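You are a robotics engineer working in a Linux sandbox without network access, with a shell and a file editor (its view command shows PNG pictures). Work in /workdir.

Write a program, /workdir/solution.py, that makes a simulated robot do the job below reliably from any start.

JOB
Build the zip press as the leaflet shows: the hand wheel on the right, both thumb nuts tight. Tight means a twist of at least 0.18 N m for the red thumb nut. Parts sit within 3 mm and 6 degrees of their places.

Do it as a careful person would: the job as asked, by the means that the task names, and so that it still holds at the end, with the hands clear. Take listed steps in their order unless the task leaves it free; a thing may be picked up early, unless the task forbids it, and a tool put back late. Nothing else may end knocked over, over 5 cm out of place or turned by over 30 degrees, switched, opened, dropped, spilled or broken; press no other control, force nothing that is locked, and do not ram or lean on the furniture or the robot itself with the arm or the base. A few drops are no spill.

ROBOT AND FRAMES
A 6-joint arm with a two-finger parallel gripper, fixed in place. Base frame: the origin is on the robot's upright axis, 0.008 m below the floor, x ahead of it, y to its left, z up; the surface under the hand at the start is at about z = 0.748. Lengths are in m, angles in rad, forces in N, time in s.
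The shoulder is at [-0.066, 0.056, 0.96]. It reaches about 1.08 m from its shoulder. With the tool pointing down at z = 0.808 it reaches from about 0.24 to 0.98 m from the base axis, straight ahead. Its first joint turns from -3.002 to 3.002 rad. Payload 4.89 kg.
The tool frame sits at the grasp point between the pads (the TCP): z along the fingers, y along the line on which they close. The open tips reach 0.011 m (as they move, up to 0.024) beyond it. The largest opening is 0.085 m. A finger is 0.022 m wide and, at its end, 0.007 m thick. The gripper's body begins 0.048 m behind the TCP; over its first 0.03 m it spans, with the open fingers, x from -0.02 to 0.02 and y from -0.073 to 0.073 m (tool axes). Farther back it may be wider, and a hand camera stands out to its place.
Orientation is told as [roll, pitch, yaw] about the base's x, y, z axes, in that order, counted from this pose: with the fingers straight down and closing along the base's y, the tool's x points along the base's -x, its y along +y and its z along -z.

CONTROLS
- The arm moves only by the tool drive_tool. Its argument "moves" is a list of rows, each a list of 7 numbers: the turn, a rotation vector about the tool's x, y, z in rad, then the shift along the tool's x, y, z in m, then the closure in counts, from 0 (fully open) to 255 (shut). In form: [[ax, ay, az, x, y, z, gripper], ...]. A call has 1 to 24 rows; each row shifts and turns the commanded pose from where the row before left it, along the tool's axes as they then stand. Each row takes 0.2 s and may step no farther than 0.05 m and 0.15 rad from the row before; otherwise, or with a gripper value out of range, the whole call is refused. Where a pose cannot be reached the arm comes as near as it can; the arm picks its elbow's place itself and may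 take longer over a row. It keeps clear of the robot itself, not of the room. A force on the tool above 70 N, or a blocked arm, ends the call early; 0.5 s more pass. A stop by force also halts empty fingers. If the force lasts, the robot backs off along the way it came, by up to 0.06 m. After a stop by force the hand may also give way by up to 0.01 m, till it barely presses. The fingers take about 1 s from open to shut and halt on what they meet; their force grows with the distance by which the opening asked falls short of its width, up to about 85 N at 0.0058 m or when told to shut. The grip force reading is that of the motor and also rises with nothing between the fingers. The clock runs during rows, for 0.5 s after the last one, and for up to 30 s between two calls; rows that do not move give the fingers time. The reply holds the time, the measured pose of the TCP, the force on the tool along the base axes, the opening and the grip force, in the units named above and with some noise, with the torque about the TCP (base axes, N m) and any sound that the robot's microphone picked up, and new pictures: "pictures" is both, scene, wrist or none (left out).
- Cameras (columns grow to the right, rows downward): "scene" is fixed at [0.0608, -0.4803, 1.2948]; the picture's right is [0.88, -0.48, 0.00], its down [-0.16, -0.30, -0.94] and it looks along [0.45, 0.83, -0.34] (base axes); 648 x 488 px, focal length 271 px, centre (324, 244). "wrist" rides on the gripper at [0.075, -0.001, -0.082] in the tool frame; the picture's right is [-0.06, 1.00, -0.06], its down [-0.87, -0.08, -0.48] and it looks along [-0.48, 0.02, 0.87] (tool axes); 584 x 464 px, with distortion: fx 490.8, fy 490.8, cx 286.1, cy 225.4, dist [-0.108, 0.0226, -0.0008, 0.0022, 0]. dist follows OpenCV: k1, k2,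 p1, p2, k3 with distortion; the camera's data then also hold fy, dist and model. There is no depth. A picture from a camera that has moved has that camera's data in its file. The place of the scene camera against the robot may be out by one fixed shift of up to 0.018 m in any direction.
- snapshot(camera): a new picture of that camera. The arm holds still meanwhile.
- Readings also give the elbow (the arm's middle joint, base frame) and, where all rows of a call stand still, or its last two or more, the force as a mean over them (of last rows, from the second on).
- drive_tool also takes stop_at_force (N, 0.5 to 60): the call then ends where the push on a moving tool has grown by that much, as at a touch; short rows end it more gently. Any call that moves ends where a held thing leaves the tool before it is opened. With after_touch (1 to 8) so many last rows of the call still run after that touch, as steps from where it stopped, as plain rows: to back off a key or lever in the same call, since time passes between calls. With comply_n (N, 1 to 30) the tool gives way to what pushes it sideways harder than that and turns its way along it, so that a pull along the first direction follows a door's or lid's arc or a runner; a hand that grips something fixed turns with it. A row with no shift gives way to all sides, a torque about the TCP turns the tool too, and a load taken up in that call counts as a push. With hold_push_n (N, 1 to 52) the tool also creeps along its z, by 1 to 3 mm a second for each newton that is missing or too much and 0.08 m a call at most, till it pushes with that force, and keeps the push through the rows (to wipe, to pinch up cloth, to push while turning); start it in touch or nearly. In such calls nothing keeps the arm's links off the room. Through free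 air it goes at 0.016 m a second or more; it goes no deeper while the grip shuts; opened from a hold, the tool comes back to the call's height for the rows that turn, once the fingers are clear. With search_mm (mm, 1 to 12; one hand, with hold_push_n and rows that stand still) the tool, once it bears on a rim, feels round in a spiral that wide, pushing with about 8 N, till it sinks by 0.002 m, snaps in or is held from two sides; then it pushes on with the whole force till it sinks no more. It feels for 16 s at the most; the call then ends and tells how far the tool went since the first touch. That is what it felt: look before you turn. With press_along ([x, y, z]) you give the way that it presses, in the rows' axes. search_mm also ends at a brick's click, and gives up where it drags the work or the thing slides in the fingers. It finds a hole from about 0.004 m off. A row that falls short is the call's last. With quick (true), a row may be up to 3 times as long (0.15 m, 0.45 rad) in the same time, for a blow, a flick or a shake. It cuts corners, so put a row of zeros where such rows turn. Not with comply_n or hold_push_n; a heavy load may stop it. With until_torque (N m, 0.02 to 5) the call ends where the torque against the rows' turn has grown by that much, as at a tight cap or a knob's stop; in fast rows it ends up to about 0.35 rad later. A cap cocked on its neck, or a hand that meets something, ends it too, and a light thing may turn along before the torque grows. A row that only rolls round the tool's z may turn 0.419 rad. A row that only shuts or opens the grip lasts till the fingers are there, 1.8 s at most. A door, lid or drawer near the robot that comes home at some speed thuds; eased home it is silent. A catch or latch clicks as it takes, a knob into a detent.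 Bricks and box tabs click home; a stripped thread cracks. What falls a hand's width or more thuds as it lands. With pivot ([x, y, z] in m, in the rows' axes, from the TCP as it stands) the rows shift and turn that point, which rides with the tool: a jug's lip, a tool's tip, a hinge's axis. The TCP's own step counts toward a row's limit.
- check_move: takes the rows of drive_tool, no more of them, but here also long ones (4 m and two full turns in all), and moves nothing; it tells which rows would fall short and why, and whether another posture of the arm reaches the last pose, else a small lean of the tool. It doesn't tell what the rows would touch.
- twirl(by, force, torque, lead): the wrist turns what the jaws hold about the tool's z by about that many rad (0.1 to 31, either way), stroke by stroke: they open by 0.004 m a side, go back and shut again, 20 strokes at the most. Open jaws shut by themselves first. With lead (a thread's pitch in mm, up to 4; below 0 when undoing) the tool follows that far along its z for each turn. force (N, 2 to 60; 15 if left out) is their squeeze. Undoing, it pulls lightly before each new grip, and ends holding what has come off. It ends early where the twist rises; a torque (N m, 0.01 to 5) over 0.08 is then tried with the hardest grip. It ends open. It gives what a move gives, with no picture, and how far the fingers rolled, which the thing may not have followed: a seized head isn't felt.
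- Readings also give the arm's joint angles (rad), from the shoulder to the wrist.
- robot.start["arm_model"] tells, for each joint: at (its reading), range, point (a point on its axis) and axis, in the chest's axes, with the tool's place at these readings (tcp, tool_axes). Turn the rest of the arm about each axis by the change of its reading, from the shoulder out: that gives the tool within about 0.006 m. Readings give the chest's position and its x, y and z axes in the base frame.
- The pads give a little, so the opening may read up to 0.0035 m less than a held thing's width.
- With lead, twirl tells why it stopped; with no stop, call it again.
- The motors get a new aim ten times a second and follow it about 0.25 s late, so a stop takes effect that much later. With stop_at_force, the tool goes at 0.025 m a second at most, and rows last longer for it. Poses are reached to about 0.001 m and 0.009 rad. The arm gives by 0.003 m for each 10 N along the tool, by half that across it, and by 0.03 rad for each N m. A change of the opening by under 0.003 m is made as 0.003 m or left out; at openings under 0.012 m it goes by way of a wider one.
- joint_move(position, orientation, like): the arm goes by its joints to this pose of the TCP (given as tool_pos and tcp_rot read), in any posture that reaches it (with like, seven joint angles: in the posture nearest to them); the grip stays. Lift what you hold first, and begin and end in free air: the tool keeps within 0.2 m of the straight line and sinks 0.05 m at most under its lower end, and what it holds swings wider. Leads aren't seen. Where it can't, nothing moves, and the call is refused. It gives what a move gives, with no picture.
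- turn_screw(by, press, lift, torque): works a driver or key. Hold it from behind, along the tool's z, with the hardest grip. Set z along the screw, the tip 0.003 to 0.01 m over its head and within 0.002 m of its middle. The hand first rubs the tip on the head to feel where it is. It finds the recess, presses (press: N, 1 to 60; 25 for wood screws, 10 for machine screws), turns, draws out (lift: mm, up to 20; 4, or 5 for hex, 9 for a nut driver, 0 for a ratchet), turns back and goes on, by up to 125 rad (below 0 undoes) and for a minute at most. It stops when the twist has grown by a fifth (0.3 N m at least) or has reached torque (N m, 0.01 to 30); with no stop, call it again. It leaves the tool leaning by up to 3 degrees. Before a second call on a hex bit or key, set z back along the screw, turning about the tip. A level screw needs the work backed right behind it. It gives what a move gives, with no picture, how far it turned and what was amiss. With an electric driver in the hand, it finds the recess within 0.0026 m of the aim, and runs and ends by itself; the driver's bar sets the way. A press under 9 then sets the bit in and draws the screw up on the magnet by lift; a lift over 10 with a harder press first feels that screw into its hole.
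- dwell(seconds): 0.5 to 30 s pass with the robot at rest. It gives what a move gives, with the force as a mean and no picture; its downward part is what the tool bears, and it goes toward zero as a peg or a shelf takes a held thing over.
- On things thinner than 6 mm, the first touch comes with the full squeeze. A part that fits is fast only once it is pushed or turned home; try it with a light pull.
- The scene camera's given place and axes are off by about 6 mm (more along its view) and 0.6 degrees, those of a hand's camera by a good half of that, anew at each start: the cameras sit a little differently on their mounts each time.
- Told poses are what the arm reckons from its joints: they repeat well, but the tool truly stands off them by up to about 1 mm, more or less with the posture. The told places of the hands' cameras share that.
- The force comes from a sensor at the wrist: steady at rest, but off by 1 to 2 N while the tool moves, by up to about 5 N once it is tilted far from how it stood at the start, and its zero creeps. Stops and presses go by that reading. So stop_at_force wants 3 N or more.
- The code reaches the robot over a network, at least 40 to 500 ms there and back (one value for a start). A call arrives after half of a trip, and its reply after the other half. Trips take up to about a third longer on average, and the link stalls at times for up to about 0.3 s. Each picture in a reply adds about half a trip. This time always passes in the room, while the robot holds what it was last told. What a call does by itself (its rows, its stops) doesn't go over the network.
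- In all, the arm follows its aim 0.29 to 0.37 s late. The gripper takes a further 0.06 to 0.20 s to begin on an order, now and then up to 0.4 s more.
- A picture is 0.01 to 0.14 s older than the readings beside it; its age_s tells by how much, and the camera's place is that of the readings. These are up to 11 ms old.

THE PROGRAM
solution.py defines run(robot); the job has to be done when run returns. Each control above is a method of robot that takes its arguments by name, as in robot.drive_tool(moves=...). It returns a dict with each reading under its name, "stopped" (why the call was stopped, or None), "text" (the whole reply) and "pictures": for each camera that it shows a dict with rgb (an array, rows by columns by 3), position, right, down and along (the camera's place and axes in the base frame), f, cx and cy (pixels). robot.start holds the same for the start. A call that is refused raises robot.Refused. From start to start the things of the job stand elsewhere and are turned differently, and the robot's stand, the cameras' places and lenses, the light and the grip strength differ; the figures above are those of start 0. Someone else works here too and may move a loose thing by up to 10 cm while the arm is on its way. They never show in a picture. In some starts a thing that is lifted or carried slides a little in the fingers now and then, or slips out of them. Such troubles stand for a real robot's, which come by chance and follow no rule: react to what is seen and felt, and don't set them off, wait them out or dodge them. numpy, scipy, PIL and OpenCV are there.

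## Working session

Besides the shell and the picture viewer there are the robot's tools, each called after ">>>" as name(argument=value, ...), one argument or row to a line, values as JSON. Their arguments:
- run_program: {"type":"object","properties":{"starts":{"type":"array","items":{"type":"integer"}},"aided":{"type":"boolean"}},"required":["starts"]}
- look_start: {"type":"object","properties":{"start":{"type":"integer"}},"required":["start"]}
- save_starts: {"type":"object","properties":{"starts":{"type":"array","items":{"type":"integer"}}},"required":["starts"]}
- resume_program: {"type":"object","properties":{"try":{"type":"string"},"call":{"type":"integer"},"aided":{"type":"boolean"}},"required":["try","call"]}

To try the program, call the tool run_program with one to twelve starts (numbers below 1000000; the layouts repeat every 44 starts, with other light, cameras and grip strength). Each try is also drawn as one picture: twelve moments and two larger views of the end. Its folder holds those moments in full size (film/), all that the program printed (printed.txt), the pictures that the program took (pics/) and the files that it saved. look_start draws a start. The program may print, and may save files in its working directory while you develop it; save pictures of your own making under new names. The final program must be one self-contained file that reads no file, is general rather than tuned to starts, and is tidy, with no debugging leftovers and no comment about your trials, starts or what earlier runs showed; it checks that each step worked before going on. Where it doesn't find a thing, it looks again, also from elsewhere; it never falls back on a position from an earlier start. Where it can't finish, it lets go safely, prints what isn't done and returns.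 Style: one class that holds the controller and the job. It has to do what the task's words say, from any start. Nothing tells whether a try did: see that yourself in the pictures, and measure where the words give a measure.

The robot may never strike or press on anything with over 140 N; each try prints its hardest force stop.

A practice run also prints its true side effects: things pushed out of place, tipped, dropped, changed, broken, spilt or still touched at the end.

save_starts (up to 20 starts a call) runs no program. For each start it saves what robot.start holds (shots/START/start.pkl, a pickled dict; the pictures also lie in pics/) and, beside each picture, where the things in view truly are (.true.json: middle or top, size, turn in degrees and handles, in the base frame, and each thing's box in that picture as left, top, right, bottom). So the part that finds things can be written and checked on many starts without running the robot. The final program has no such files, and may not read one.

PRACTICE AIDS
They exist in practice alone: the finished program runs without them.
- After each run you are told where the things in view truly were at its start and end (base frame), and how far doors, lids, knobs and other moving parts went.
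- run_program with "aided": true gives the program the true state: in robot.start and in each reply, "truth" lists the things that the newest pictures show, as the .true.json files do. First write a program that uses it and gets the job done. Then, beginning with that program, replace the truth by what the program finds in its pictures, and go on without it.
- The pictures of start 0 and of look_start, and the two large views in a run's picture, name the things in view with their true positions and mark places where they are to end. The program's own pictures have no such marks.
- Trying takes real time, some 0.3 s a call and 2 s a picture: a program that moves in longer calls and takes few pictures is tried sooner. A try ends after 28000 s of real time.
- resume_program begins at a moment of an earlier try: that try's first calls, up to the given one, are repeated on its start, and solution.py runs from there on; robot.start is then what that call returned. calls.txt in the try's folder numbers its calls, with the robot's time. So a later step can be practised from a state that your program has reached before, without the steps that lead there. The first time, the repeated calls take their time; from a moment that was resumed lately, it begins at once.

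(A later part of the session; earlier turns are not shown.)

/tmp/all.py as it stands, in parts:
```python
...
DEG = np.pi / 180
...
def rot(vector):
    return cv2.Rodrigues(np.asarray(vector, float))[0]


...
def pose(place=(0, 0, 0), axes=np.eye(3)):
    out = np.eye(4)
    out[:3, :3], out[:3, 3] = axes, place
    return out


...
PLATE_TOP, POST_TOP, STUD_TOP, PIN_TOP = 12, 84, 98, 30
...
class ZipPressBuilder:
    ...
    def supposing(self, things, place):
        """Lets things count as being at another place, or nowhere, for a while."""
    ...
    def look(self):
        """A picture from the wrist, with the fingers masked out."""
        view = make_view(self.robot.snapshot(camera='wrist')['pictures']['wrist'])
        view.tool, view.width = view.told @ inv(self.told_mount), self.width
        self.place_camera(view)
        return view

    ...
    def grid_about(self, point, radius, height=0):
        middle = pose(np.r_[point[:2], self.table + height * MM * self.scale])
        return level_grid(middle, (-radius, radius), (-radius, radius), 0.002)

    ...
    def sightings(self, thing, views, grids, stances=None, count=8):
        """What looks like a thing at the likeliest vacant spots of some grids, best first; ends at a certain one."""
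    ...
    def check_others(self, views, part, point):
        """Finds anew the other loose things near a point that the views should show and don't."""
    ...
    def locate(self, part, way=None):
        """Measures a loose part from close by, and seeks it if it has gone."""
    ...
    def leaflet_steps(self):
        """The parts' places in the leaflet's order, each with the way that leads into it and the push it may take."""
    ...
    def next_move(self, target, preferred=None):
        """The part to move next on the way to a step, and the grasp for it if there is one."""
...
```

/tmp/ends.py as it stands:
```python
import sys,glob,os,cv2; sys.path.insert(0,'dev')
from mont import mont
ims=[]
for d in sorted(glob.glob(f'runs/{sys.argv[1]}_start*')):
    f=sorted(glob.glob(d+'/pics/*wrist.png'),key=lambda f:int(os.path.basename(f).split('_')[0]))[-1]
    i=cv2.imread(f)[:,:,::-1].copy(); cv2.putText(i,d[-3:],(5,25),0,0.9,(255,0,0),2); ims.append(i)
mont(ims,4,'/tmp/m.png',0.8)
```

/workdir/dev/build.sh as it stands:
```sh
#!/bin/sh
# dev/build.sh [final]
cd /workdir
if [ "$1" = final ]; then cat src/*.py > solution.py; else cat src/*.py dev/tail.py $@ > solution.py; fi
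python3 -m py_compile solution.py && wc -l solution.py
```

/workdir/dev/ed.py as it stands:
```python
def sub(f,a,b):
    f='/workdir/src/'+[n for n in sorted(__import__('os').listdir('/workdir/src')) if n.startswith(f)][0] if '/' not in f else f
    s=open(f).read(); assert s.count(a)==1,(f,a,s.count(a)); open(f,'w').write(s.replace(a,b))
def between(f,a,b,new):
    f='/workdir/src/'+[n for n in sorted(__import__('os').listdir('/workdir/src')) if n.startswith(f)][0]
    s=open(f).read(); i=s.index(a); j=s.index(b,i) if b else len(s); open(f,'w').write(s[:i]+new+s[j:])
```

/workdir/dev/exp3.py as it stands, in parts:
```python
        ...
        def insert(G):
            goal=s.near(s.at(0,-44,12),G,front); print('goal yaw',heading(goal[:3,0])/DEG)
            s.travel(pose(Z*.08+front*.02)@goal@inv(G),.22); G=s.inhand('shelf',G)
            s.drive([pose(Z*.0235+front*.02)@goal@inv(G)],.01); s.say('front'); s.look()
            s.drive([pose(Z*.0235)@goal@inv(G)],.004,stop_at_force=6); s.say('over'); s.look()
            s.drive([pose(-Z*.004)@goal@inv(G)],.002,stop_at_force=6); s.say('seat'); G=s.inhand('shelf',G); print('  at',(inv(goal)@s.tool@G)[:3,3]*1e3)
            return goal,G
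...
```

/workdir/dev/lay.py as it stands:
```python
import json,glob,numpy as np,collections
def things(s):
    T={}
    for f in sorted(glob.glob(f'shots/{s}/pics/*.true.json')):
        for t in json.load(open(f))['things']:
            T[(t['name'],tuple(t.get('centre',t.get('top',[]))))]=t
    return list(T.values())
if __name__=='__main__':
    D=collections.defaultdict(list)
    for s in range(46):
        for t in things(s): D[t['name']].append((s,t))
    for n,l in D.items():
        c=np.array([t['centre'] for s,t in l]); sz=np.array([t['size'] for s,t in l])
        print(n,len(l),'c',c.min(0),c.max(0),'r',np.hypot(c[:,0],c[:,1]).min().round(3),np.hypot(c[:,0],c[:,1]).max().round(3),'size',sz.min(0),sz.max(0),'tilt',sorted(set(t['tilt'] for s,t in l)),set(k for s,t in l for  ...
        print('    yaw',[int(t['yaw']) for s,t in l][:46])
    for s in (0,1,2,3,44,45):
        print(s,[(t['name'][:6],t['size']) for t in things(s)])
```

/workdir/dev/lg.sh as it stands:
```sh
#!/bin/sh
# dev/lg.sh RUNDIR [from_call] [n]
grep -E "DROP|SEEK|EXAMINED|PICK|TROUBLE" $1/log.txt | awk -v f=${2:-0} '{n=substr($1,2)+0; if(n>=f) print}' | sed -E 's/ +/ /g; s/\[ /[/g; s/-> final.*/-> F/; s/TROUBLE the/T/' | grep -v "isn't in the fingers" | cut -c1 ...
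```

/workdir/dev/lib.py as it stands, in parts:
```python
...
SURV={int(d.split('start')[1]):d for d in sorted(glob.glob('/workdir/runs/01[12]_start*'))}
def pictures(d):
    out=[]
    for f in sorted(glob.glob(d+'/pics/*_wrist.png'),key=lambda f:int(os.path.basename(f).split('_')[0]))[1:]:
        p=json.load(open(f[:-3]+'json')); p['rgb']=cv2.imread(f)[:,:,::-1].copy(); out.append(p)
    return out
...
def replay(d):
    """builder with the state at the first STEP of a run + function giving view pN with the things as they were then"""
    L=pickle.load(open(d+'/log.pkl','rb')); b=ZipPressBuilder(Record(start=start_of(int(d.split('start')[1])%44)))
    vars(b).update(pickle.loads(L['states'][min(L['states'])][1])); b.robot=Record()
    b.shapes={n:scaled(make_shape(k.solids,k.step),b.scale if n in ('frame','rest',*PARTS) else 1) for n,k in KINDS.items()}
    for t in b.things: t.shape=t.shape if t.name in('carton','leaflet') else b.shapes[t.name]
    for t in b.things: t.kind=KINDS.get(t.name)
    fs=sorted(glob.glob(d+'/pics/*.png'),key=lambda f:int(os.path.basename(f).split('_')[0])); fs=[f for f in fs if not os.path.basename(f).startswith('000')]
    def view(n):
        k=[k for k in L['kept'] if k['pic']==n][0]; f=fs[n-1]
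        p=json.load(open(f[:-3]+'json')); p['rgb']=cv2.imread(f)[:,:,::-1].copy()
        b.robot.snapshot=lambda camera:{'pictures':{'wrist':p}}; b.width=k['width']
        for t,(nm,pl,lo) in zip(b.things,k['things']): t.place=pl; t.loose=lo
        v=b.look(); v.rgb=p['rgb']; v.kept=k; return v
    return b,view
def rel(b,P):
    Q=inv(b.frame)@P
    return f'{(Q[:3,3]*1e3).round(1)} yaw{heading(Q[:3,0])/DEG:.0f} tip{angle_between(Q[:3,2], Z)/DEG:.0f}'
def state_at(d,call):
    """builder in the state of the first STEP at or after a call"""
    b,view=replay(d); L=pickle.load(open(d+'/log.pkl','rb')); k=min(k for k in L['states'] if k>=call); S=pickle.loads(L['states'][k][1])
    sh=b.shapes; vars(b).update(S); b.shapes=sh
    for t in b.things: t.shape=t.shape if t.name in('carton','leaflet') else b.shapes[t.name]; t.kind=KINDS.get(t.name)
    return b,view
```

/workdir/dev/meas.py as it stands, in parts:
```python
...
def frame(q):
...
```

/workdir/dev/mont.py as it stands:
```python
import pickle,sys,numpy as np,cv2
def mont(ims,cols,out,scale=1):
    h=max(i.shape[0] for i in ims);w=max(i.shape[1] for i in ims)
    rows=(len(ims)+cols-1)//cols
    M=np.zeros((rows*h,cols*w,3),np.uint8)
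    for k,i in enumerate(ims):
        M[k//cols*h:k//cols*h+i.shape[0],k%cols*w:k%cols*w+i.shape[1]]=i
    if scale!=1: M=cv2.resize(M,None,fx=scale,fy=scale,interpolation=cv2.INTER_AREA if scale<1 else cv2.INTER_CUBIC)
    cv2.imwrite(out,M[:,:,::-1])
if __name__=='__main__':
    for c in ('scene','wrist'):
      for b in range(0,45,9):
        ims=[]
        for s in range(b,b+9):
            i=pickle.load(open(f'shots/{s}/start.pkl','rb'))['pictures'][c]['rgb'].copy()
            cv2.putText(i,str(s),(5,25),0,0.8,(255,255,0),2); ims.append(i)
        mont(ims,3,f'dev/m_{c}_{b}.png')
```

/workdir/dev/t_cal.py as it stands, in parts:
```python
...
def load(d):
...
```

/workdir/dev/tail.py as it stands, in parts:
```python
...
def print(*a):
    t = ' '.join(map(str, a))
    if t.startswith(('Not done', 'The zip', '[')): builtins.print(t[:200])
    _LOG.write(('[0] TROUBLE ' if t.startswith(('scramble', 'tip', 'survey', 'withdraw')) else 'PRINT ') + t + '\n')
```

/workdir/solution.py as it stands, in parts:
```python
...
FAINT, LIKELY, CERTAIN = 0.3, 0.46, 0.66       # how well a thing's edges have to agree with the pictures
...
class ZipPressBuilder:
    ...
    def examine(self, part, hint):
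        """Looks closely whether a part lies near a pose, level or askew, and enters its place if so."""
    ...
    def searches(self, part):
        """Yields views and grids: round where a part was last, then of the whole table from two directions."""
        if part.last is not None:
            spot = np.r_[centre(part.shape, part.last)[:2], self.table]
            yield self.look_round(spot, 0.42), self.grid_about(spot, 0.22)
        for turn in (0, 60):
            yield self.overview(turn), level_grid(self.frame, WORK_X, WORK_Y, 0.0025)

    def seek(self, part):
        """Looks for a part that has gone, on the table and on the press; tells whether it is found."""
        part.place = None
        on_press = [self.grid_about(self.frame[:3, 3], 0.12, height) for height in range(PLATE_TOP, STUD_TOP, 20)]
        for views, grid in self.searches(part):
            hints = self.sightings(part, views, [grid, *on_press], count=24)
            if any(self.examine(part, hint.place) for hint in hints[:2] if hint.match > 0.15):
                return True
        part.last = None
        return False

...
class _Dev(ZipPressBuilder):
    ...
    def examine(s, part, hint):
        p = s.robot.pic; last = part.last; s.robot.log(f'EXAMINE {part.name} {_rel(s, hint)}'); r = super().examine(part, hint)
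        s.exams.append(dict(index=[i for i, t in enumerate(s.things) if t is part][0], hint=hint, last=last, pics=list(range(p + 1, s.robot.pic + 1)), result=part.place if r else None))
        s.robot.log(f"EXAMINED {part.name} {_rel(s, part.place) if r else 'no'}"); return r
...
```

```bash
cd /workdir && cp old/final_v11.py solution.py; dev/lg.sh runs/037_start164 | grep -v -- "-> F"; grep -A70 "STEP feed shelf" runs/037_start164/log.txt | sed -E 's/ +/ /g' | cut -c1-220; tail -32 runs/037_start164/calls.txt | tr '\n' ';'; grep -E "match rest" runs/037_start164/log.txt | sed -E 's/ +/ /g'
```

```text
[85 p32 192s] SEEK silver
[98 p38 223s] EXAMINED silver [272.8 -61.2 29.2] yaw23 tip0
[143 p51 338s] SEEK block
[156 p57 370s] EXAMINED block [-31.9 -125.9 13.7] yaw6 tip90
[159 p58 386s] PICK block [-31.8 -126. 13.7] yaw6 tip90 tilt45 w28/40 cost18.6 -> PARK [-189.2 -166. 9.9] yaw-82 tip90
[174 p62 429s] PICK block [-189. -166.1 9.9] yaw-82 tip90 tilt35 w27/39 cost6.0 -> PARK [-175. -165. 0.] yaw139 tip0
[288 p90 1051s] STEP feed shelf
[290 p90 1059s] drive1 [] [365.3 44.6 168.7] F[-0.6 -0.2 0.4] w85.2 g0 
[291 p91 1059s] match shelf 0.57 v1 g16 [357.4 59.5 -0. ] yaw47 tip0
[291 p91 1059s] PICK shelf [357.4 59.5 -0. ] yaw47 tip0 tilt0 w4/16 cost0.2 -> final [ 0. -41.7 11.4] yaw-0 tip0
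[293 p92 1062s] match shelf 0.58 v1 g1 [357.5 59.2 -0. ] yaw47 tip0 moved [ 0.1 -0.2 -0. ]
[294 p92 1066s] drive12 [6] [336.4 23.2 60.8] F[-0.8 0.2 0.6] w15.6 g0 
[295 p92 1068s] drive1 [] [336.4 23.2 60.7] F[-1.2 -0. 0.6] w3.6 g30 
[296 p93 1068s] hold 0.66 w0.1 at [ -9.8 -41.2 60.7] d[-0.5 -0.4 -0. ] [-0. -0. -0.1]
[297 p93 1070s] drive2 [20] [336.5 23.1 68.5] F[-0.7 0.5 -0.9] w3.6 g30 
[297 p93 1070s] THINGS rest [-254.7 -6.7 -0. ] yaw-28 tip0; rest [272.9 -61.2 -0. ] yaw23 tip0; tumbler [ -70.3 -259.3 -0. ] yaw4 tip0
[297 p93 1070s] ROUTE [357.5 59.7 23.1] yaw47 tip0 room 20
[297 p93 1070s] ROUTE [352.7 43.2 53.1] yaw46 tip0 room 20
[297 p93 1070s] ROUTE [348. 26.5 53.1] yaw45 tip0 room 20
[297 p93 1070s] ROUTE [343.1 9.9 53.1] yaw44 tip0 room 20
[297 p93 1070s] ROUTE [338.2 -6.6 53.1] yaw43 tip0 room 20
[297 p93 1070s] ROUTE [333.2 -22.9 53.1] yaw42 tip0 room 20
[297 p93 1070s] ROUTE [328.2 -39. 53.1] yaw40 tip0 room 20
[297 p93 1070s] ROUTE [323. -54.6 53.1] yaw39 tip0 room 20
[297 p93 1070s] ROUTE [317.6 -69.9 53.1] yaw38 tip0 room 20
[297 p93 1070s] ROUTE [312.1 -84.6 53.1] yaw37 tip0 room 20
[297 p93 1070s] ROUTE [306.5 -98.7 53.1] yaw36 tip0 room 20
[297 p93 1070s] ROUTE [ 300.6 -112.1 53.1] yaw35 tip0 room 20
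[297 p93 1070s] ROUTE [ 294.6 -124.9 23.1] yaw34 tip0 room 17
[297 p93 1070s] ROUTE [ 288.4 -136.8 8.1] yaw33 tip0 room 20
[297 p93 1070s] ROUTE [ 281.9 -147.9 8.1] yaw32 tip0 room 20
[297 p93 1070s] ROUTE [ 275.2 -158. 8.1] yaw31 tip0 room 20
[297 p93 1070s] ROUTE [ 268.3 -167.2 8.1] yaw29 tip0 room 20
[297 p93 1070s] ROUTE [ 261.1 -175.5 8.1] yaw28 tip0 room 20
[297 p93 1070s] ROUTE [ 253.6 -182.7 8.1] yaw27 tip0 room 20
[297 p93 1070s] ROUTE [ 245.9 -188.8 8. ] yaw26 tip0 room 20
[297 p93 1070s] ROUTE [ 238. -193.9 8. ] yaw25 tip0 room 20
[297 p93 1070s] ROUTE [ 229.8 -197.9 8. ] yaw24 tip0 room 20
[297 p93 1070s] ROUTE [ 221.3 -200.8 8. ] yaw23 tip0 room 20
[297 p93 1070s] ROUTE [ 212.5 -202.6 8. ] yaw22 tip0 room 20
[297 p93 1070s] ROUTE [ 203.5 -203.4 8. ] yaw21 tip0 room 20
[297 p93 1070s] ROUTE [ 194.3 -203. 8. ] yaw20 tip0 room 20
[297 p93 1070s] ROUTE [ 184.8 -201.6 8. ] yaw19 tip0 room 20
[297 p93 1070s] ROUTE [ 175.1 -199.1 8. ] yaw17 tip0 room 20
[297 p93 1070s] ROUTE [ 165.2 -195.7 8. ] yaw16 tip0 room 20
[297 p93 1070s] ROUTE [ 155. -191.3 8. ] yaw15 tip0 room 20
[297 p93 1070s] ROUTE [ 144.6 -185.9 8. ] yaw14 tip0 room 20
[297 p93 1070s] ROUTE [ 134.1 -179.7 8. ] yaw13 tip0 room 20
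[297 p93 1070s] ROUTE [ 123.4 -172.7 8. ] yaw12 tip0 room 20
[297 p93 1070s] ROUTE [ 112.5 -164.9 8. ] yaw11 tip0 room 20
[297 p93 1070s] ROUTE [ 101.6 -156.4 8. ] yaw10 tip0 room 20
[297 p93 1070s] ROUTE [ 90.4 -147.2 8. ] yaw9 tip0 room 20
[297 p93 1070s] ROUTE [ 79.2 -137.5 8. ] yaw8 tip0 room 20
[297 p93 1070s] ROUTE [ 68. -127.3 8. ] yaw7 tip0 room 20
[297 p93 1070s] ROUTE [ 56.6 -116.8 38. ] yaw5 tip0 room 20
[297 p93 1070s] ROUTE [ 45.3 -105.8 38. ] yaw4 tip0 room 20
[297 p93 1070s] ROUTE [ 33.9 -94.7 38. ] yaw3 tip0 room 20
[297 p93 1070s] ROUTE [ 22.6 -83.4 53. ] yaw2 tip0 room 20
[297 p93 1070s] ROUTE [ 11.2 -72. 98. ] yaw1 tip0 room 20
[297 p93 1070s] ROUTE [ 0. -60.6 98. ] yaw-0 tip0 room 16
[297 p93 1070s] ROUTE [ 0. -60.6 44.5] yaw-0 tip0 room 9
[301 p94 1089s] hold 0.65 w0.1 at [ -9.4 -40.3 60.7] d[0.4 0.9 0. ] [-0.9 0. 0.1]
[302 p94 1092s] drive1 [] [-41.4 -70. 104.5] F[-0.5 0. 0.3] w3.6 g30 
[303 p94 1094s] drive7 [6] [-41.4 -51. 93.6] F[-0.8 -0.2 0.6] w3.6 g30 
[304 p94 1098s] drive18 [6] [-41.3 -50.9 72. ] F[-0.4 0. 1.9] w3.6 g30 ['stopped in row 18']
[304 p94 1098s] lowered [-0. 0.4 0.6]
[305 p94 1100s] drive1 [] [-41.3 -50.9 72. ] F[-0.2 -0.4 1.2] w12.0 g0 
[308 p95 1103s] match shelf 0.71 v1 g1 [ -0. -41.4 11.2] yaw0 tip0 moved [-0. 0.3 -0.1]
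[309 p95 1105s] drive1 [20] [ -1.7 -47.4 155.1] F[-0.5 0. 0.6] w85.2 g0 
PRINT The zip press is built.
PRINT [2] parks, cpu 132
PRINT frame [532.7 442.4 732.7] -48.8 0.948
279 913.9 s twirl;280 915.0 s drive_tool;281 981.8 s twirl;282 982.9 s drive_tool;283 1032.7 s twirl;284 1033.8 s drive_tool;285 1046.7 s twirl;286 1048.6 s drive_tool;287 1051.2 s drive_tool;288 1051.4 s snapshot;289 1057.6 s drive_tool;290 1058.7 s drive_tool;291 1058.9 s snapshot;292 1062.5 s drive_tool;293 1062.8 s snapshot;294 1066.2 s drive_tool;295 1067.7 s drive_tool;296 1067.9 s snapshot;297 1070.0 s drive_tool;298 1081.6 s drive_tool;299 1087.3 s drive_tool;300 1088.8 s drive_tool;301 1089.0 s snapshot;302 1091.6 s drive_tool;303 1093.9 s drive_tool;304 1098.2 s drive_tool;305 1099.5 s drive_tool;306 1101.4 s drive_tool;307 1103.2 s drive_tool;308 1103.4 s snapshot;309 1104.7 s drive_tool;310 1106.4 s drive_tool;[98 p38 223s] match rest 0.55 v3 g1 [273.1 -60.6 0. ] yaw23 tip0 moved [-0. 1.3 0. ]
```

```bash
cd /workdir && cat dev/t_seek.py; cat > /tmp/s164.py <<'E'
import sys,time; sys.path.insert(0,'dev')
from lib import *
b,_=state_at('runs/037_start164',288)
d='runs/036_start164'; calls=[int(l.split()[0]) for l in open(d+'/calls.txt') if l.strip().endswith('snapshot')]
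fs=[f for f in sorted(glob.glob(d+'/pics/*.png'),key=lambda f:int(os.path.basename(f).split('_')[0])) if not os.path.basename(f).startswith('000')]
def view(c):
    f=fs[calls.index(c)]; p=json.load(open(f[:-3]+'json')); p['rgb']=cv2.imread(f)[:,:,::-1].copy()
    b.robot.snapshot=lambda camera:{'pictures':{'wrist':p}}; b.width=0.085; return b.look()
part=[t for t in b.things if t.name=='shelf'][0]; part.place=None; part.last=b.frame@pose((0.317,-0.07,0.053),rot(Z*38*DEG))
V=[view(c) for c in (237,239,241)]; spot=np.r_[part.last[:2,3],b.table]
on_press = [b.grid_about(b.frame[:3, 3], 0.12, height) for height in range(PLATE_TOP, STUD_TOP, 20)]
def show(tag):
    t=time.process_time(); H=b.sightings(part,V,[b.grid_about(spot,0.22),*on_press],count=24)
    print(tag,round(time.process_time()-t),[(round(h.match,2),rel(b,h.place)) for h in H[:4]])
show('as is')
with b.supposing([t for t in b.things if t.loose and t.name!='shelf'],None): show('no loose')
b.check_others(V,part,spot); print([rel(b,t.place) for t in b.things if t.name=='rest']); show('checked')
W=[view(c) for c in (320,322,324)]
b.check_others(W,part,spot); print([rel(b,t.place) for t in b.things if t.name=='rest']); show('checked close')
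E
python3 /tmp/s164.py
```

```text
# for each SEEK in the runs: does the first search (and the overview, if taken) find the part?  also re-runs each EXAMINE
import sys,re,time; sys.path.insert(0,'dev')
from lib import *
for d in sys.argv[1:]:
    T=open(d+'/log.txt').read()
    if 'EXAMINE' not in T: continue
    b,view=replay(d); L=pickle.load(open(d+'/log.pkl','rb')); n=0
    for m in re.finditer(r' p(\d+) \d+s\] SEEK (\w+)',T):
        n+=1
        if n>3: break
        p=int(m[1]); V=[view(k) for k in range(p+1,p+4)]
        part=[t for t in b.things if t.name==m[2] and t.place is None][0]
        v=V[1]; spot=v.camera[:3,3]+v.camera[:3,2]*0.42
        on_press = [b.grid_about(b.frame[:3, 3], 0.12, height) for height in range(PLATE_TOP, STUD_TOP, 20)]
        t=time.process_time(); h=b.sightings(part,V,[b.grid_about(spot,0.22),*on_press],count=24)
        r=re.search(r'EXAMINED '+m[2]+r' (\[.*)',T[m.end():])
        print(d[5:],p,m[2],[f'{x.match:.2f} {rel(b,x.place)}' for x in h[:1]],'| was',r and r[1],f'{time.process_time()-t:.0f}s',flush=True)
    for e in L['exams'][:8]:
        if e['result'] is None: continue
        V=[view(k) for k in e['pics']]; part=b.things[e['index']]; part.last=e['last']
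        b.look_round=lambda *a:V; ok=b.examine(part,e['hint'])
        if not ok or overhang(part.shape,part.place,e['result'])>0.0015: print('  EXAM differs',d[5:],e['pics'],part.name,ok and rel(b,part.place),'| was',rel(b,e['result']),flush=True)
as is 23 [(np.float64(0.22), '[79.4  7.7 11.4] yaw-11 tip0'), (np.float64(0.21), '[122.6  29.   82.3] yaw-13 tip75'), (np.float64(0.21), '[301.3 -44.1  18.7] yaw29 tip82'), (np.float64(0.21), '[285.4 -68.3  18.7] yaw-155 tip82')]
no loose 28 [(np.float64(0.51), '[304.4 -51.1  -0. ] yaw28 tip0'), (np.float64(0.51), '[304.4 -51.1  -0. ] yaw28 tip0'), (np.float64(0.41), '[303.4 -49.2  -0. ] yaw27 tip0'), (np.float64(0.32), '[308.4 -53.9  -0. ] yaw36 tip0')]
['[-254.7   -6.7   -0. ] yaw-28 tip0', '[246.2 -81.    0. ] yaw21 tip0']
checked 25 [(np.float64(0.24), '[321.7 -59.3   0. ] yaw117 tip0'), (np.float64(0.24), '[307.3 -32.3   0. ] yaw119 tip0'), (np.float64(0.22), '[79.4  7.7 11.4] yaw-11 tip0'), (np.float64(0.22), '[313.5 -28.9   0. ] yaw119 tip0')]
['[-254.7   -6.7   -0. ] yaw-28 tip0', '[246.2 -81.    0. ] yaw21 tip0']
checked close 26 [(np.float64(0.24), '[321.7 -59.3   0. ] yaw117 tip0'), (np.float64(0.24), '[307.3 -32.3   0. ] yaw119 tip0'), (np.float64(0.22), '[79.4  7.7 11.4] yaw-11 tip0'), (np.float64(0.22), '[313.5 -28.9   0. ] yaw119 tip0')]
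```

```bash
cd /workdir && cat > /tmp/e.py <<'E'
import sys; sys.path.insert(0,'dev')
from ed import *
sub('g', '''    def seek(self, part):
        """Looks for a part that has gone, on the table and on the press; tells whether it is found."""
        part.place = None
        on_press = [self.grid_about(self.frame[:3, 3], 0.12, height) for height in range(PLATE_TOP, STUD_TOP, 20)]
        for views, grid in self.searches(part):
            hints = self.sightings(part, views, [grid, *on_press], count=24)
            if any(self.examine(part, hint.place) for hint in hints[:2] if hint.match > 0.15):
                return True
''', '''    def hints(self, part, views, grid):
        """Poses worth a close look for a part: on the table, on the press, or else on top of other loose things."""
        on_press = [self.grid_about(self.frame[:3, 3], 0.12, height) for height in range(PLATE_TOP, STUD_TOP, 20)]
        found = self.sightings(part, views, [grid, *on_press], count=24)[:2]
        if not found or found[0].match < LIKELY:
            with self.supposing([thing for thing in self.things if thing.loose and thing.name != part.name], None):
                found += self.sightings(part, views, [grid], count=24)[:1]
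        return [hint.place for hint in sorted(found, key=lambda hint: -hint.match) if hint.match > 0.15]

    def seek(self, part):
        """Looks for a part that has gone; tells whether it is found."""
        part.place = None
        for views, grid in self.searches(part):
            if any(self.examine(part, hint) for hint in self.hints(part, views, grid)):
                return True
''')
E
python3 /tmp/e.py && sed -i '/^on_press/,$d' /tmp/s164.py && cat >> /tmp/s164.py <<'E'
W=[view(c) for c in (320,322,324)]
H=b.hints(part,V,b.grid_about(spot,0.22)); print([rel(b,h) for h in H])
seq=iter([V,W]); b.look_round=lambda *a: next(seq)
print(b.seek(part), rel(b,part.place), [rel(b,t.place) for t in b.things if t.name in ('rest','tumbler')])
E
python3 /tmp/s164.py; dev/build.sh final; awk 'length>120' solution.py; python3 /tmp/un.py; cp -r src old/src_v12
```

```text
['[304.4 -51.1  -0. ] yaw28 tip0', '[79.4  7.7 11.4] yaw-11 tip0', '[122.6  29.   82.3] yaw-13 tip75']
True [300.4 -53.3   5.2] yaw28 tip8 ['[-254.7   -6.7   -0. ] yaw-28 tip0', '[272.9 -61.2  -0. ] yaw23 tip0', '[ -70.3 -259.3   -0. ] yaw4 tip0']
1614 solution.py
unused def run
unused def __init__
unused arg supposing self
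unused arg sits self
attrs never read set()
classes ['ZipPressBuilder']
```

```bash
cd /workdir && cat >> /tmp/s164.py <<'E'
U=[view(c) for c in (328,330,332)]; u=view(326)
b.look_round=lambda *a: U; b.look_at=lambda *a,**k: u
m0=b.match
def m(t,*a):
    r=m0(t,*a); print('   ',t.name,round(r.match,2),rel(b,r.place)); return r
b.match=m
b.locate(part)
print(rel(b,part.place), [rel(b,t.place) for t in b.things if t.name in ('rest','tumbler')])
p,g=b.next_move(b.leaflet_steps()[-1]); print(g and (g.cost,g.target.final,g.lift))
E
python3 /tmp/s164.py
```

```text
['[304.4 -51.1  -0. ] yaw28 tip0', '[79.4  7.7 11.4] yaw-11 tip0', '[122.6  29.   82.3] yaw-13 tip75']
True [300.4 -53.3   5.2] yaw28 tip8 ['[-254.7   -6.7   -0. ] yaw-28 tip0', '[272.9 -61.2  -0. ] yaw23 tip0', '[ -70.3 -259.3   -0. ] yaw4 tip0']
    shelf 0.18 [297.7 -31.9  18.7] yaw21 tip82
    shelf 0.18 [365.9 -96.7  33. ] yaw-53 tip75
    shelf 0.24 [307.2 -59.7  18.7] yaw-156 tip82
    shelf 0.24 [307.2 -59.7  18.7] yaw-156 tip82
    shelf 0.21 [304.3 -60.8  18.7] yaw-58 tip82
    shelf 0.21 [320.6 -67.5  33. ] yaw-151 tip75
    shelf 0.19 [310.5 -49.   33. ] yaw-151 tip75
    shelf 0.25 [302.9 -61.7  18.7] yaw-156 tip82
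    shelf 0.73 [300.6 -53.3   5.2] yaw28 tip8
    rest 0.28 [272.5 -61.9  -0. ] yaw23 tip0
    rest 0.67 [246.3 -81.    0. ] yaw21 tip0
    shelf 0.17 [315.4 -60.9  18.7] yaw-142 tip82
    shelf 0.17 [306.5 -57.3  18.7] yaw-154 tip82
    shelf 0.1 [271.6  -7.2  18.7] yaw23 tip82
    shelf 0.15 [299.1 -34.3  18.7] yaw21 tip82
    shelf 0.16 [302.5 -45.2  18.7] yaw28 tip82
    shelf 0.18 [313.9 -28.7  -0. ] yaw119 tip0
    shelf 0.15 [313.5 -68.7  18.7] yaw-155 tip82
    shelf 0.15 [334.  -72.3  33. ] yaw-66 tip75
    shelf 0.33 [305.3 -50.2  11.4] yaw29 tip0
    shelf 0.33 [305.3 -50.2  11.4] yaw29 tip0
    shelf 0.1 [256.9   1.7  44.3] yaw121 tip75
    shelf 0.15 [229.8 -76.   44.3] yaw-149 tip75
    shelf 0.76 [300.3 -53.4   5. ] yaw28 tip8
[300.3 -53.4   5. ] yaw28 tip8 ['[-254.7   -6.7   -0. ] yaw-28 tip0', '[246.3 -81.    0. ] yaw21 tip0', '[ -70.3 -259.3   -0. ] yaw4 tip0']
(np.float64(1.0417070790860632), True, [array([0.   , 0.   , 0.008])])
```

>>> run_program(
  starts=[165,166,167,168,169,170,171,172,173,174,175,176],
)

```text
start 165: the program ran to its end; ended at 918 s after 248 calls; force stops 0; side effects: none; picture: runs/038_start165/film.png
truly, at the start (base frame, m): blue bearing block middle [0.483, 0.177, 0.765], turned 139.0 degrees; blue bearing block middle [0.713, 0.471, 0.765], turned 147.0 degrees; blue bearing block middle [0.371, 0.326, 0.765], turned 143.0 degrees; blue bearing block middle [0.345, 0.534, 0.765], turned 11.0 degrees; silver drive roller middle [0.819, 0.16, 0.78], turned -51.0 degrees; orange rubber roller middle [0.46, 0.601, 0.78], turned -29.0 degrees; yellow bridge plate middle [0.733, 0.321, 0.759], turned -60.0 degrees; white feed shelf middle [0.634, 0.447, 0.771], turned -63.0 degrees; red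 thumb nut middle [0.629, 0.561, 0.758], turned 114.0 degrees; red thumb nut middle [0.563, 0.566, 0.758], turned -70.0 degrees; wooden roller rest middle [0.81, 0.17, 0.766], turned -51.0 degrees
truly, at the end (base frame, m): blue bearing block middle [0.628, 0.319, 0.776], turned 130.0 degrees; blue bearing block middle [0.553, 0.408, 0.776], turned 131.0 degrees; blue bearing block middle [0.553, 0.408, 0.805], turned 131.0 degrees; blue bearing block middle [0.629, 0.319, 0.805], turned -49.0 degrees; silver drive roller middle [0.6, 0.352, 0.785], turned -49.0 degrees; yellow bridge plate middle [0.592, 0.363, 0.83], turned -49.0 degrees; white feed shelf middle [0.559, 0.336, 0.782], turned -50.0 degrees; red thumb nut middle [0.566, 0.419, 0.847], turned 106.0 degrees; red thumb nut middle [0.616, 0.308, 0.847], turned -57.0 degrees; wooden roller rest middle [0.81, 0.17, 0.766], turned -51.0 degrees; leaflet middle [0.806, 0.588, 0.875], turned -52.0 degrees; wooden roller rest middle [0.46, 0.602, 0.766], turned -29.0 degrees
upper right bearing block: the fingers didn't get a proper hold of the bearing block
The zip press is built.

start 166: the program ran to its end; ended at 941 s after 293 calls; force stops 0; side effects: none; picture: runs/038_start166/film.png
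truly, at the start (base frame, m): blue bearing block middle [0.58, 0.624, 0.748], turned -107.0 degrees; blue bearing block middle [0.612, 0.574, 0.748], turned 140.0 degrees; blue bearing block middle [0.445, 0.761, 0.748], turned 20.0 degrees; blue bearing block middle [0.391, 0.45, 0.748], turned -24.0 degrees; silver drive roller middle [0.566, 0.315, 0.763], turned -71.0 degrees; orange rubber roller middle [0.351, 0.725, 0.763], turned -57.0 degrees; yellow bridge plate middle [0.692, 0.494, 0.743], turned 11.0 degrees; white feed shelf middle [0.653, 0.674, 0.754], turned 160.0 degrees; red thumb nut middle [0.458, 0.901, 0.742], turned 112.0 degrees; red thumb nut middle [0.437, 0.951, 0.742], turned -126.0 degrees; wooden roller rest middle [0.561, 0.327, 0.75], turned -71.0 degrees; tumbler middle [0.722, 0.224, 0.78], turned 72.0 degrees
truly, at the end (base frame, m): blue bearing block middle [0.589, 0.526, 0.759], turned -41.0 degrees; blue bearing block middle [0.506, 0.6, 0.759], turned 139.0 degrees; blue bearing block middle [0.506, 0.6, 0.787], turned -41.0 degrees; silver drive roller middle [0.558, 0.555, 0.767], turned -41.0 degrees; yellow bridge plate middle [0.548, 0.563, 0.81], turned -42.0 degrees; white feed shelf middle [0.52, 0.533, 0.765], turned 139.0 degrees; red thumb nut middle [0.516, 0.612, 0.827], turned -139.0 degrees; red thumb nut middle [0.578, 0.514, 0.827], turned 19.0 degrees; wooden roller rest middle [0.561, 0.327, 0.75], turned -72.0 degrees; wooden roller rest middle [0.351, 0.725, 0.75], turned -57.0 degrees; leaflet middle [0.709, 0.832, 0.859], turned -42.0 degrees; tumbler middle [0.722, 0.224, 0.78], turned 72.0 degrees
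right thumb nut: the thumb nut isn't in the fingers
The zip press is built.

start 167: the program ran to its end; ended at 822 s after 240 calls; force stops 0; side effects: none; picture: runs/038_start167/film.png
truly, at the start (base frame, m): blue bearing block middle [0.564, 0.61, 0.748], turned 93.0 degrees; blue bearing block middle [0.427, 0.889, 0.748], turned 29.0 degrees; blue bearing block middle [0.367, 0.44, 0.748], turned 120.0 degrees; blue bearing block middle [0.512, 0.698, 0.748], turned -163.0 degrees; silver drive roller middle [0.77, 0.3, 0.763], turned -39.0 degrees; orange rubber roller middle [0.446, 0.655, 0.763], turned -34.0 degrees; yellow bridge plate middle [0.802, 0.422, 0.743], turned -10.0 degrees; white feed shelf middle [0.508, 0.39, 0.754], turned -15.0 degrees; red thumb nut middle [0.511, 0.574, 0.741], turned -160.0 degrees; red thumb nut middle [0.401, 0.755, 0.741], turned -123.0 degrees; tumbler middle [0.609, 0.228, 0.78], turned 37.0 degrees; wooden roller rest middle [0.76, 0.309, 0.75], turned -39.0 degrees
truly, at the end (base frame, m): blue bearing block middle [0.537, 0.542, 0.759], turned 141.0 degrees; blue bearing block middle [0.626, 0.471, 0.788], turned -39.0 degrees; blue bearing block middle [0.537, 0.542, 0.788], turned 141.0 degrees; blue bearing block middle [0.626, 0.471, 0.759], turned 141.0 degrees; silver drive roller middle [0.592, 0.498, 0.768], turned -39.0 degrees; yellow bridge plate middle [0.582, 0.506, 0.812], turned -39.0 degrees; white feed shelf middle [0.556, 0.474, 0.766], turned -38.0 degrees; red thumb nut middle [0.548, 0.555, 0.828], turned -48.0 degrees; red thumb nut middle [0.616, 0.458, 0.828], turned -175.0 degrees; wooden roller rest middle [0.446, 0.655, 0.75], turned -34.0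 degrees; tumbler middle [0.609, 0.228, 0.78], turned 37.0 degrees; leaflet middle [0.804, 0.67, 0.871], turned -40.0 degrees; wooden roller rest middle [0.76, 0.308, 0.75], turned -39.0 degrees
feed shelf: the fingers didn't get a proper hold of the feed shelf
The zip press is built.

start 168: the program ran to its end; ended at 945 s after 264 calls; force stops 0; side effects: none; picture: runs/038_start168/film.png
truly, at the start (base frame, m): blue bearing block middle [0.283, 0.59, 0.757], turned -60.0 degrees; blue bearing block middle [0.449, 0.797, 0.757], turned -121.0 degrees; blue bearing block middle [0.375, 0.642, 0.757], turned -139.0 degrees; blue bearing block middle [0.608, 0.633, 0.757], turned -110.0 degrees; silver drive roller middle [0.695, 0.256, 0.772], turned -13.0 degrees; orange rubber roller middle [0.562, 0.741, 0.772], turned -49.0 degrees; yellow bridge plate middle [0.735, 0.555, 0.752], turned -120.0 degrees; white feed shelf middle [0.82, 0.379, 0.763], turned -19.0 degrees; red thumb nut middle [0.694, 0.735, 0.75], turned 126.0 degrees; red thumb nut middle [0.457, 0.845, 0.75], turned -168.0 degrees; tumbler middle [0.489, 0.287, 0.788], turned 36.0 degrees; wooden roller rest middle [0.682, 0.258, 0.758], turned -13.0 degrees
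truly, at the end (base frame, m): blue bearing block middle [0.65, 0.487, 0.768], turned 132.0 degrees; blue bearing block middle [0.572, 0.57, 0.768], turned -47.0 degrees; silver drive roller middle [0.62, 0.519, 0.776], turned -47.0 degrees; yellow bridge plate middle [0.611, 0.528, 0.82], turned 133.0 degrees; white feed shelf middle [0.581, 0.5, 0.774], turned -47.0 degrees; red thumb nut middle [0.638, 0.475, 0.837], turned -133.0 degrees; red thumb nut middle [0.584, 0.581, 0.837], turned 52.0 degrees; tumbler middle [0.489, 0.287, 0.788], turned 36.0 degrees; wooden roller rest middle [0.562, 0.741, 0.758], turned -49.0 degrees; wooden roller rest middle [0.682, 0.259, 0.758], turned -13.0 degrees; leaflet middle [0.885, 0.739, 0.873], turned -52.0 degrees
The zip press is built.

start 169: the program ran to its end; ended at 792 s after 233 calls; force stops 0; side effects: none; picture: runs/038_start169/film.png
truly, at the start (base frame, m): blue bearing block middle [0.519, 0.568, 0.755], turned -164.0 degrees; blue bearing block middle [0.552, 0.5, 0.755], turned 151.0 degrees; blue bearing block middle [0.309, 0.381, 0.755], turned -161.0 degrees; blue bearing block middle [0.411, 0.679, 0.755], turned -24.0 degrees; silver drive roller middle [0.642, 0.172, 0.77], turned -18.0 degrees; orange rubber roller middle [0.342, 0.579, 0.77], turned -34.0 degrees; yellow bridge plate middle [0.737, 0.274, 0.75], turned -35.0 degrees; white feed shelf middle [0.596, 0.436, 0.761], turned 137.0 degrees; red thumb nut middle [0.343, 0.684, 0.748], turned 7.0 degrees; red thumb nut middle [0.444, 0.739, 0.748], turned 75.0 degrees; tumbler middle [0.435, 0.185, 0.787], turned -66.0 degrees; wooden roller rest middle [0.341, 0.578, 0.757], turned -34.0 degrees
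truly, at the end (base frame, m): blue bearing block middle [0.523, 0.379, 0.767], turned 132.0 degrees; blue bearing block middle [0.445, 0.464, 0.767], turned 132.0 degrees; blue bearing block middle [0.445, 0.464, 0.795], turned 132.0 degrees; silver drive roller middle [0.493, 0.412, 0.775], turned -48.0 degrees; yellow bridge plate middle [0.484, 0.422, 0.82], turned -48.0 degrees; white feed shelf middle [0.453, 0.393, 0.773], turned 132.0 degrees; red thumb nut middle [0.458, 0.475, 0.837], turned -30.0 degrees; red thumb nut middle [0.511, 0.367, 0.837], turned 44.0 degrees; tumbler middle [0.435, 0.185, 0.787], turned -66.0 degrees; wooden roller rest middle [0.342, 0.579, 0.757], turned -33.0 degrees; wooden roller rest middle [0.629, 0.176, 0.757], turned -18.0 degrees; leaflet middle [0.719, 0.673, 0.864], turned -50.0 degrees
left thumb nut: the thumb nut is no longer where it was
The zip press is built.

start 170: the program ran to its end; ended at 794 s after 225 calls; force stops 0; side effects: none; picture: runs/038_start170/film.png
truly, at the start (base frame, m): blue bearing block middle [0.559, 0.545, 0.763], turned 180.0 degrees; blue bearing block middle [0.661, 0.633, 0.763], turned 146.0 degrees; blue bearing block middle [0.485, 0.723, 0.763], turned -152.0 degrees; blue bearing block middle [0.538, 0.676, 0.763], turned -144.0 degrees; silver drive roller middle [0.783, 0.209, 0.778], turned -57.0 degrees; orange rubber roller middle [0.418, 0.655, 0.778], turned -71.0 degrees; yellow bridge plate middle [0.61, 0.267, 0.757], turned -138.0 degrees; white feed shelf middle [0.853, 0.364, 0.769], turned -132.0 degrees; red thumb nut middle [0.704, 0.547, 0.756], turned 124.0 degrees; red thumb nut middle [0.647, 0.548, 0.756], turned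 20.0 degrees; wooden roller rest middle [0.775, 0.22, 0.764], turned -57.0 degrees; tumbler middle [0.277, 0.513, 0.794], turned -130.0 degrees
truly, at the end (base frame, m): blue bearing block middle [0.589, 0.499, 0.774], turned 132.0 degrees; blue bearing block middle [0.67, 0.411, 0.774], turned 133.0 degrees; blue bearing block middle [0.589, 0.499, 0.804], turned 133.0 degrees; silver drive roller middle [0.639, 0.445, 0.783], turned -47.0 degrees; yellow bridge plate middle [0.629, 0.455, 0.829], turned 132.0 degrees; white feed shelf middle [0.598, 0.425, 0.781], turned -48.0 degrees; red thumb nut middle [0.657, 0.399, 0.846], turned 13.0 degrees; red thumb nut middle [0.602, 0.51, 0.846], turned -89.0 degrees; wooden roller rest middle [0.775, 0.22, 0.764], turned -57.0 degrees; wooden roller rest middle [0.419, 0.655, 0.764], turned -71.0 degrees; tumbler middle [0.277, 0.513, 0.794], turned -130.0 degrees; leaflet middle [0.879, 0.685, 0.885], turned -46.0 degrees
The zip press is built.

start 171: the program ran to its end; ended at 846 s after 283 calls; force stops 0; side effects: none; picture: runs/038_start171/film.png
truly, at the start (base frame, m): blue bearing block middle [0.575, 0.325, 0.761], turned 148.0 degrees; blue bearing block middle [0.524, 0.595, 0.761], turned 26.0 degrees; blue bearing block middle [0.451, 0.333, 0.761], turned 124.0 degrees; blue bearing block middle [0.342, 0.299, 0.761], turned -47.0 degrees; silver drive roller middle [0.667, 0.251, 0.775], turned -52.0 degrees; orange rubber roller middle [0.426, 0.718, 0.775], turned -44.0 degrees; yellow bridge plate middle [0.627, 0.573, 0.756], turned -121.0 degrees; white feed shelf middle [0.712, 0.468, 0.767], turned 131.0 degrees; red thumb nut middle [0.408, 0.596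, 0.754], turned 84.0 degrees; red thumb nut middle [0.587, 0.863, 0.754], turned 58.0 degrees; wooden roller rest middle [0.658, 0.261, 0.762], turned -52.0 degrees
truly, at the end (base frame, m): blue bearing block middle [0.594, 0.442, 0.772], turned 140.0 degrees; blue bearing block middle [0.508, 0.515, 0.772], turned -41.0 degrees; blue bearing block middle [0.508, 0.515, 0.8], turned 140.0 degrees; silver drive roller middle [0.562, 0.47, 0.78], turned -40.0 degrees; yellow bridge plate middle [0.552, 0.478, 0.823], turned 139.0 degrees; white feed shelf middle [0.525, 0.447, 0.778], turned 140.0 degrees; red thumb nut middle [0.519, 0.527, 0.84], turned 86.0 degrees; red thumb nut middle [0.583, 0.43, 0.84], turned 9.0 degrees; tumbler middle [0.3, 0.492, 0.793], turned -6.0 degrees; wooden roller rest middle [0.658, 0.261, 0.762], turned -52.0 degrees; wooden roller rest middle [0.427, 0.719, 0.762], turned -44.0 degrees; leaflet middle [0.785, 0.703, 0.871], turned -41.0 degrees
upper right bearing block: the bearing block is no longer where it was
The zip press is built.

start 172: the program ran to its end; ended at 956 s after 280 calls; force stops 0; side effects: none; picture: runs/038_start172/film.png
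truly, at the start (base frame, m): blue bearing block middle [0.598, 0.735, 0.761], turned 11.0 degrees; blue bearing block middle [0.525, 0.735, 0.761], turned 25.0 degrees; blue bearing block middle [0.45, 0.404, 0.761], turned -6.0 degrees; blue bearing block middle [0.575, 0.534, 0.761], turned 169.0 degrees; silver drive roller middle [0.787, 0.132, 0.776], turned -73.0 degrees; orange rubber roller middle [0.595, 0.642, 0.776], turned -45.0 degrees; yellow bridge plate middle [0.813, 0.269, 0.756], turned -40.0 degrees; white feed shelf middle [0.836, 0.366, 0.767], turned 103.0 degrees; red thumb nut middle [0.731, 0.736, 0.754], turned 142.0 degrees; wooden roller rest middle [0.596, 0.642, 0.763], turned -45.0 degrees
truly, at the end (base frame, m): blue bearing block middle [0.663, 0.472, 0.801], turned -52.0 degrees; blue bearing block middle [0.734, 0.382, 0.801], turned -52.0 degrees; blue bearing block middle [0.734, 0.382, 0.773], turned -52.0 degrees; blue bearing block middle [0.664, 0.472, 0.773], turned 128.0 degrees; silver drive roller middle [0.708, 0.416, 0.781], turned -52.0 degrees; orange rubber roller middle [0.699, 0.427, 0.81], turned -52.0 degrees; yellow bridge plate middle [0.699, 0.427, 0.825], turned -52.0 degrees; white feed shelf middle [0.667, 0.401, 0.779], turned 128.0 degrees; red thumb nut middle [0.676, 0.482, 0.842], turned 166.0 degrees; red thumb nut middle [0.721, 0.372, 0.842], turned -77.0 degrees; tumbler middle [0.619, 0.148, 0.793], turned -73.0 degrees; wooden roller rest middle [0.595, 0.642, 0.763], turned -46.0 degrees; wooden roller rest middle [0.782, 0.145, 0.763], turned -73.0 degrees; leaflet middle [0.965, 0.647, 0.87], turned -54.0 degrees
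lower right bearing block: the bearing block is no longer where it was
The zip press is built.

start 173: the program ran to its end; ended at 988 s after 269 calls; force stops 0; side effects: none; picture: runs/038_start173/film.png
truly, at the start (base frame, m): blue bearing block middle [0.547, 0.606, 0.758], turned 154.0 degrees; blue bearing block middle [0.261, 0.418, 0.758], turned 24.0 degrees; blue bearing block middle [0.256, 0.604, 0.758], turned -90.0 degrees; blue bearing block middle [0.435, 0.586, 0.758], turned -37.0 degrees; silver drive roller middle [0.622, 0.194, 0.773], turned -44.0 degrees; orange rubber roller middle [0.298, 0.723, 0.773], turned -29.0 degrees; yellow bridge plate middle [0.694, 0.392, 0.753], turned 165.0 degrees; white feed shelf middle [0.531, 0.318, 0.764], turned -100.0 degrees; red thumb nut middle [0.459, 0.68, 0.751], turned 62.0 degrees; red thumb nut middle [0.486, 0.78, 0.751], turned 39.0 degrees; wooden roller rest middle [0.612, 0.203, 0.76], turned -44.0 degrees; tumbler middle [0.411, 0.152, 0.79], turned 15.0 degrees
truly, at the end (base frame, m): blue bearing block middle [0.514, 0.423, 0.77], turned 137.0 degrees; blue bearing block middle [0.429, 0.502, 0.77], turned -43.0 degrees; silver drive roller middle [0.481, 0.454, 0.778], turned -43.0 degrees; yellow bridge plate middle [0.471, 0.462, 0.823], turned 138.0 degrees; white feed shelf middle [0.443, 0.431, 0.776], turned -43.0 degrees; red thumb nut middle [0.44, 0.514, 0.84], turned -31.0 degrees; red thumb nut middle [0.502, 0.411, 0.84], turned -140.0 degrees; leaflet middle [0.721, 0.653, 0.881], turned -37.0 degrees; wooden roller rest middle [0.611, 0.203, 0.76], turned -44.0 degrees; wooden roller rest middle [0.298, 0.725, 0.76], turned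 -29.0 degrees
feed shelf: the feed shelf isn't in the fingers
The zip press is built.

start 174: the program ran to its end; ended at 931 s after 251 calls; force stops 0; side effects: none; picture: runs/038_start174/film.png
truly, at the start (base frame, m): blue bearing block middle [0.902, 0.314, 0.761], turned -11.0 degrees; blue bearing block middle [0.537, 0.345, 0.761], turned 3.0 degrees; blue bearing block middle [0.456, 0.576, 0.761], turned -66.0 degrees; blue bearing block middle [0.66, 0.522, 0.761], turned 132.0 degrees; silver drive roller middle [0.89, 0.117, 0.777], turned -63.0 degrees; orange rubber roller middle [0.51, 0.613, 0.777], turned -66.0 degrees; yellow bridge plate middle [0.676, 0.184, 0.756], turned -176.0 degrees; white feed shelf middle [0.802, 0.384, 0.768], turned -58.0 degrees; tumbler middle [0.384, 0.323, 0.792], turned 113.0 degrees; wooden roller rest middle [0.51, 0.613, 0.763], turned -66.0 degrees
truly, at the end (base frame, m): blue bearing block middle [0.675, 0.444, 0.803], turned -48.0 degrees; blue bearing block middle [0.755, 0.356, 0.773], turned -48.0 degrees; blue bearing block middle [0.676, 0.444, 0.773], turned 132.0 degrees; silver drive roller middle [0.725, 0.39, 0.782], turned -48.0 degrees; orange rubber roller middle [0.716, 0.4, 0.811], turned 132.0 degrees; yellow bridge plate middle [0.716, 0.4, 0.827], turned 132.0 degrees; white feed shelf middle [0.683, 0.371, 0.779], turned -48.0 degrees; red thumb nut middle [0.688, 0.456, 0.845], turned -147.0 degrees; red thumb nut middle [0.742, 0.345, 0.845], turned 175.0 degrees; tumbler middle [0.384, 0.323, 0.792], turned 113.0 degrees; wooden roller rest middle [0.51, 0.613, 0.763], turned -66.0 degrees; leaflet middle [0.971, 0.585, 0.888], turned -48.0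 degrees; wooden roller rest middle [0.884, 0.13, 0.763], turned -63.0 degrees
The zip press is built.

start 175: the program ran to its end; ended at 841 s after 256 calls; force stops 0; side effects: none; picture: runs/038_start175/film.png
truly, at the start (base frame, m): blue bearing block middle [0.317, 0.459, 0.761], turned -13.0 degrees; blue bearing block middle [0.608, 0.58, 0.761], turned -1.0 degrees; blue bearing block middle [0.525, 0.5, 0.761], turned 66.0 degrees; blue bearing block middle [0.369, 0.436, 0.761], turned 173.0 degrees; silver drive roller middle [0.742, 0.216, 0.776], turned -68.0 degrees; orange rubber roller middle [0.473, 0.597, 0.776], turned -20.0 degrees; yellow bridge plate middle [0.735, 0.486, 0.756], turned 109.0 degrees; white feed shelf middle [0.83, 0.298, 0.767], turned -6.0 degrees; red thumb nut middle [0.585, 0.644, 0.755], turned -99.0 degrees; red thumb nut middle [0.452, 0.781, 0.755], turned -155.0 degrees; tumbler middle [0.582, 0.136, 0.793], turned 92.0 degrees; wooden roller rest middle [0.737, 0.229, 0.763], turned -68.0 degrees
truly, at the end (base frame, m): blue bearing block middle [0.664, 0.362, 0.773], turned -45.0 degrees; blue bearing block middle [0.582, 0.442, 0.773], turned 136.0 degrees; blue bearing block middle [0.582, 0.442, 0.801], turned 136.0 degrees; silver drive roller middle [0.632, 0.393, 0.781], turned -44.0 degrees; yellow bridge plate middle [0.623, 0.403, 0.825], turned -44.0 degrees; white feed shelf middle [0.594, 0.372, 0.779], turned -44.0 degrees; red thumb nut middle [0.593, 0.454, 0.842], turned 178.0 degrees; red thumb nut middle [0.653, 0.351, 0.842], turned 34.0 degrees; wooden roller rest middle [0.737, 0.229, 0.763], turned -68.0 degrees; tumbler middle [0.582, 0.136,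 0.793], turned 92.0 degrees; wooden roller rest middle [0.473, 0.597, 0.763], turned -20.0 degrees; leaflet middle [0.789, 0.736, 0.878], turned -43.0 degrees
right thumb nut: the thumb nut isn't in the fingers
The zip press is built.

start 176: the program ran to its end; ended at 802 s after 241 calls; force stops 0; side effects: none; picture: runs/038_start176/film.png
truly, at the start (base frame, m): blue bearing block middle [0.355, 0.839, 0.762], turned 129.0 degrees; blue bearing block middle [0.624, 0.539, 0.762], turned -95.0 degrees; blue bearing block middle [0.397, 0.642, 0.762], turned -166.0 degrees; blue bearing block middle [0.222, 0.378, 0.762], turned 112.0 degrees; silver drive roller middle [0.495, 0.233, 0.778], turned -76.0 degrees; orange rubber roller middle [0.293, 0.675, 0.778], turned -28.0 degrees; yellow bridge plate middle [0.62, 0.337, 0.757], turned -39.0 degrees; white feed shelf middle [0.839, 0.319, 0.769], turned 36.0 degrees; red thumb nut middle [0.57, 0.602, 0.756], turned 171.0 degrees; red thumb nut middle [0.477, 0.678, 0.756], turned 2.0 degrees; wooden roller rest middle [0.491, 0.246, 0.764], turned -76.0 degrees; tumbler middle [0.228, 0.513, 0.794], turned -22.0 degrees
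truly, at the end (base frame, m): blue bearing block middle [0.453, 0.501, 0.774], turned -46.0 degrees; blue bearing block middle [0.536, 0.416, 0.774], turned 134.0 degrees; silver drive roller middle [0.504, 0.448, 0.783], turned -46.0 degrees; yellow bridge plate middle [0.494, 0.458, 0.829], turned -46.0 degrees; white feed shelf middle [0.463, 0.428, 0.781], turned 134.0 degrees; red thumb nut middle [0.465, 0.513, 0.847], turned 71.0 degrees; red thumb nut middle [0.523, 0.404, 0.847], turned -109.0 degrees; wooden roller rest middle [0.491, 0.246, 0.764], turned -76.0 degrees; tumbler middle [0.228, 0.513, 0.794], turned -22.0 degrees; wooden roller rest middle [0.293, 0.675, 0.764], turned -28.0 degrees; leaflet middle [0.664, 0.734, 0.877], turned -37.0 degrees
The zip press is built.
```

```bash
cd /workdir && cp solution.py old/final_v12.py; python3 /tmp/ends.py 038
```

```text
(no output)
```

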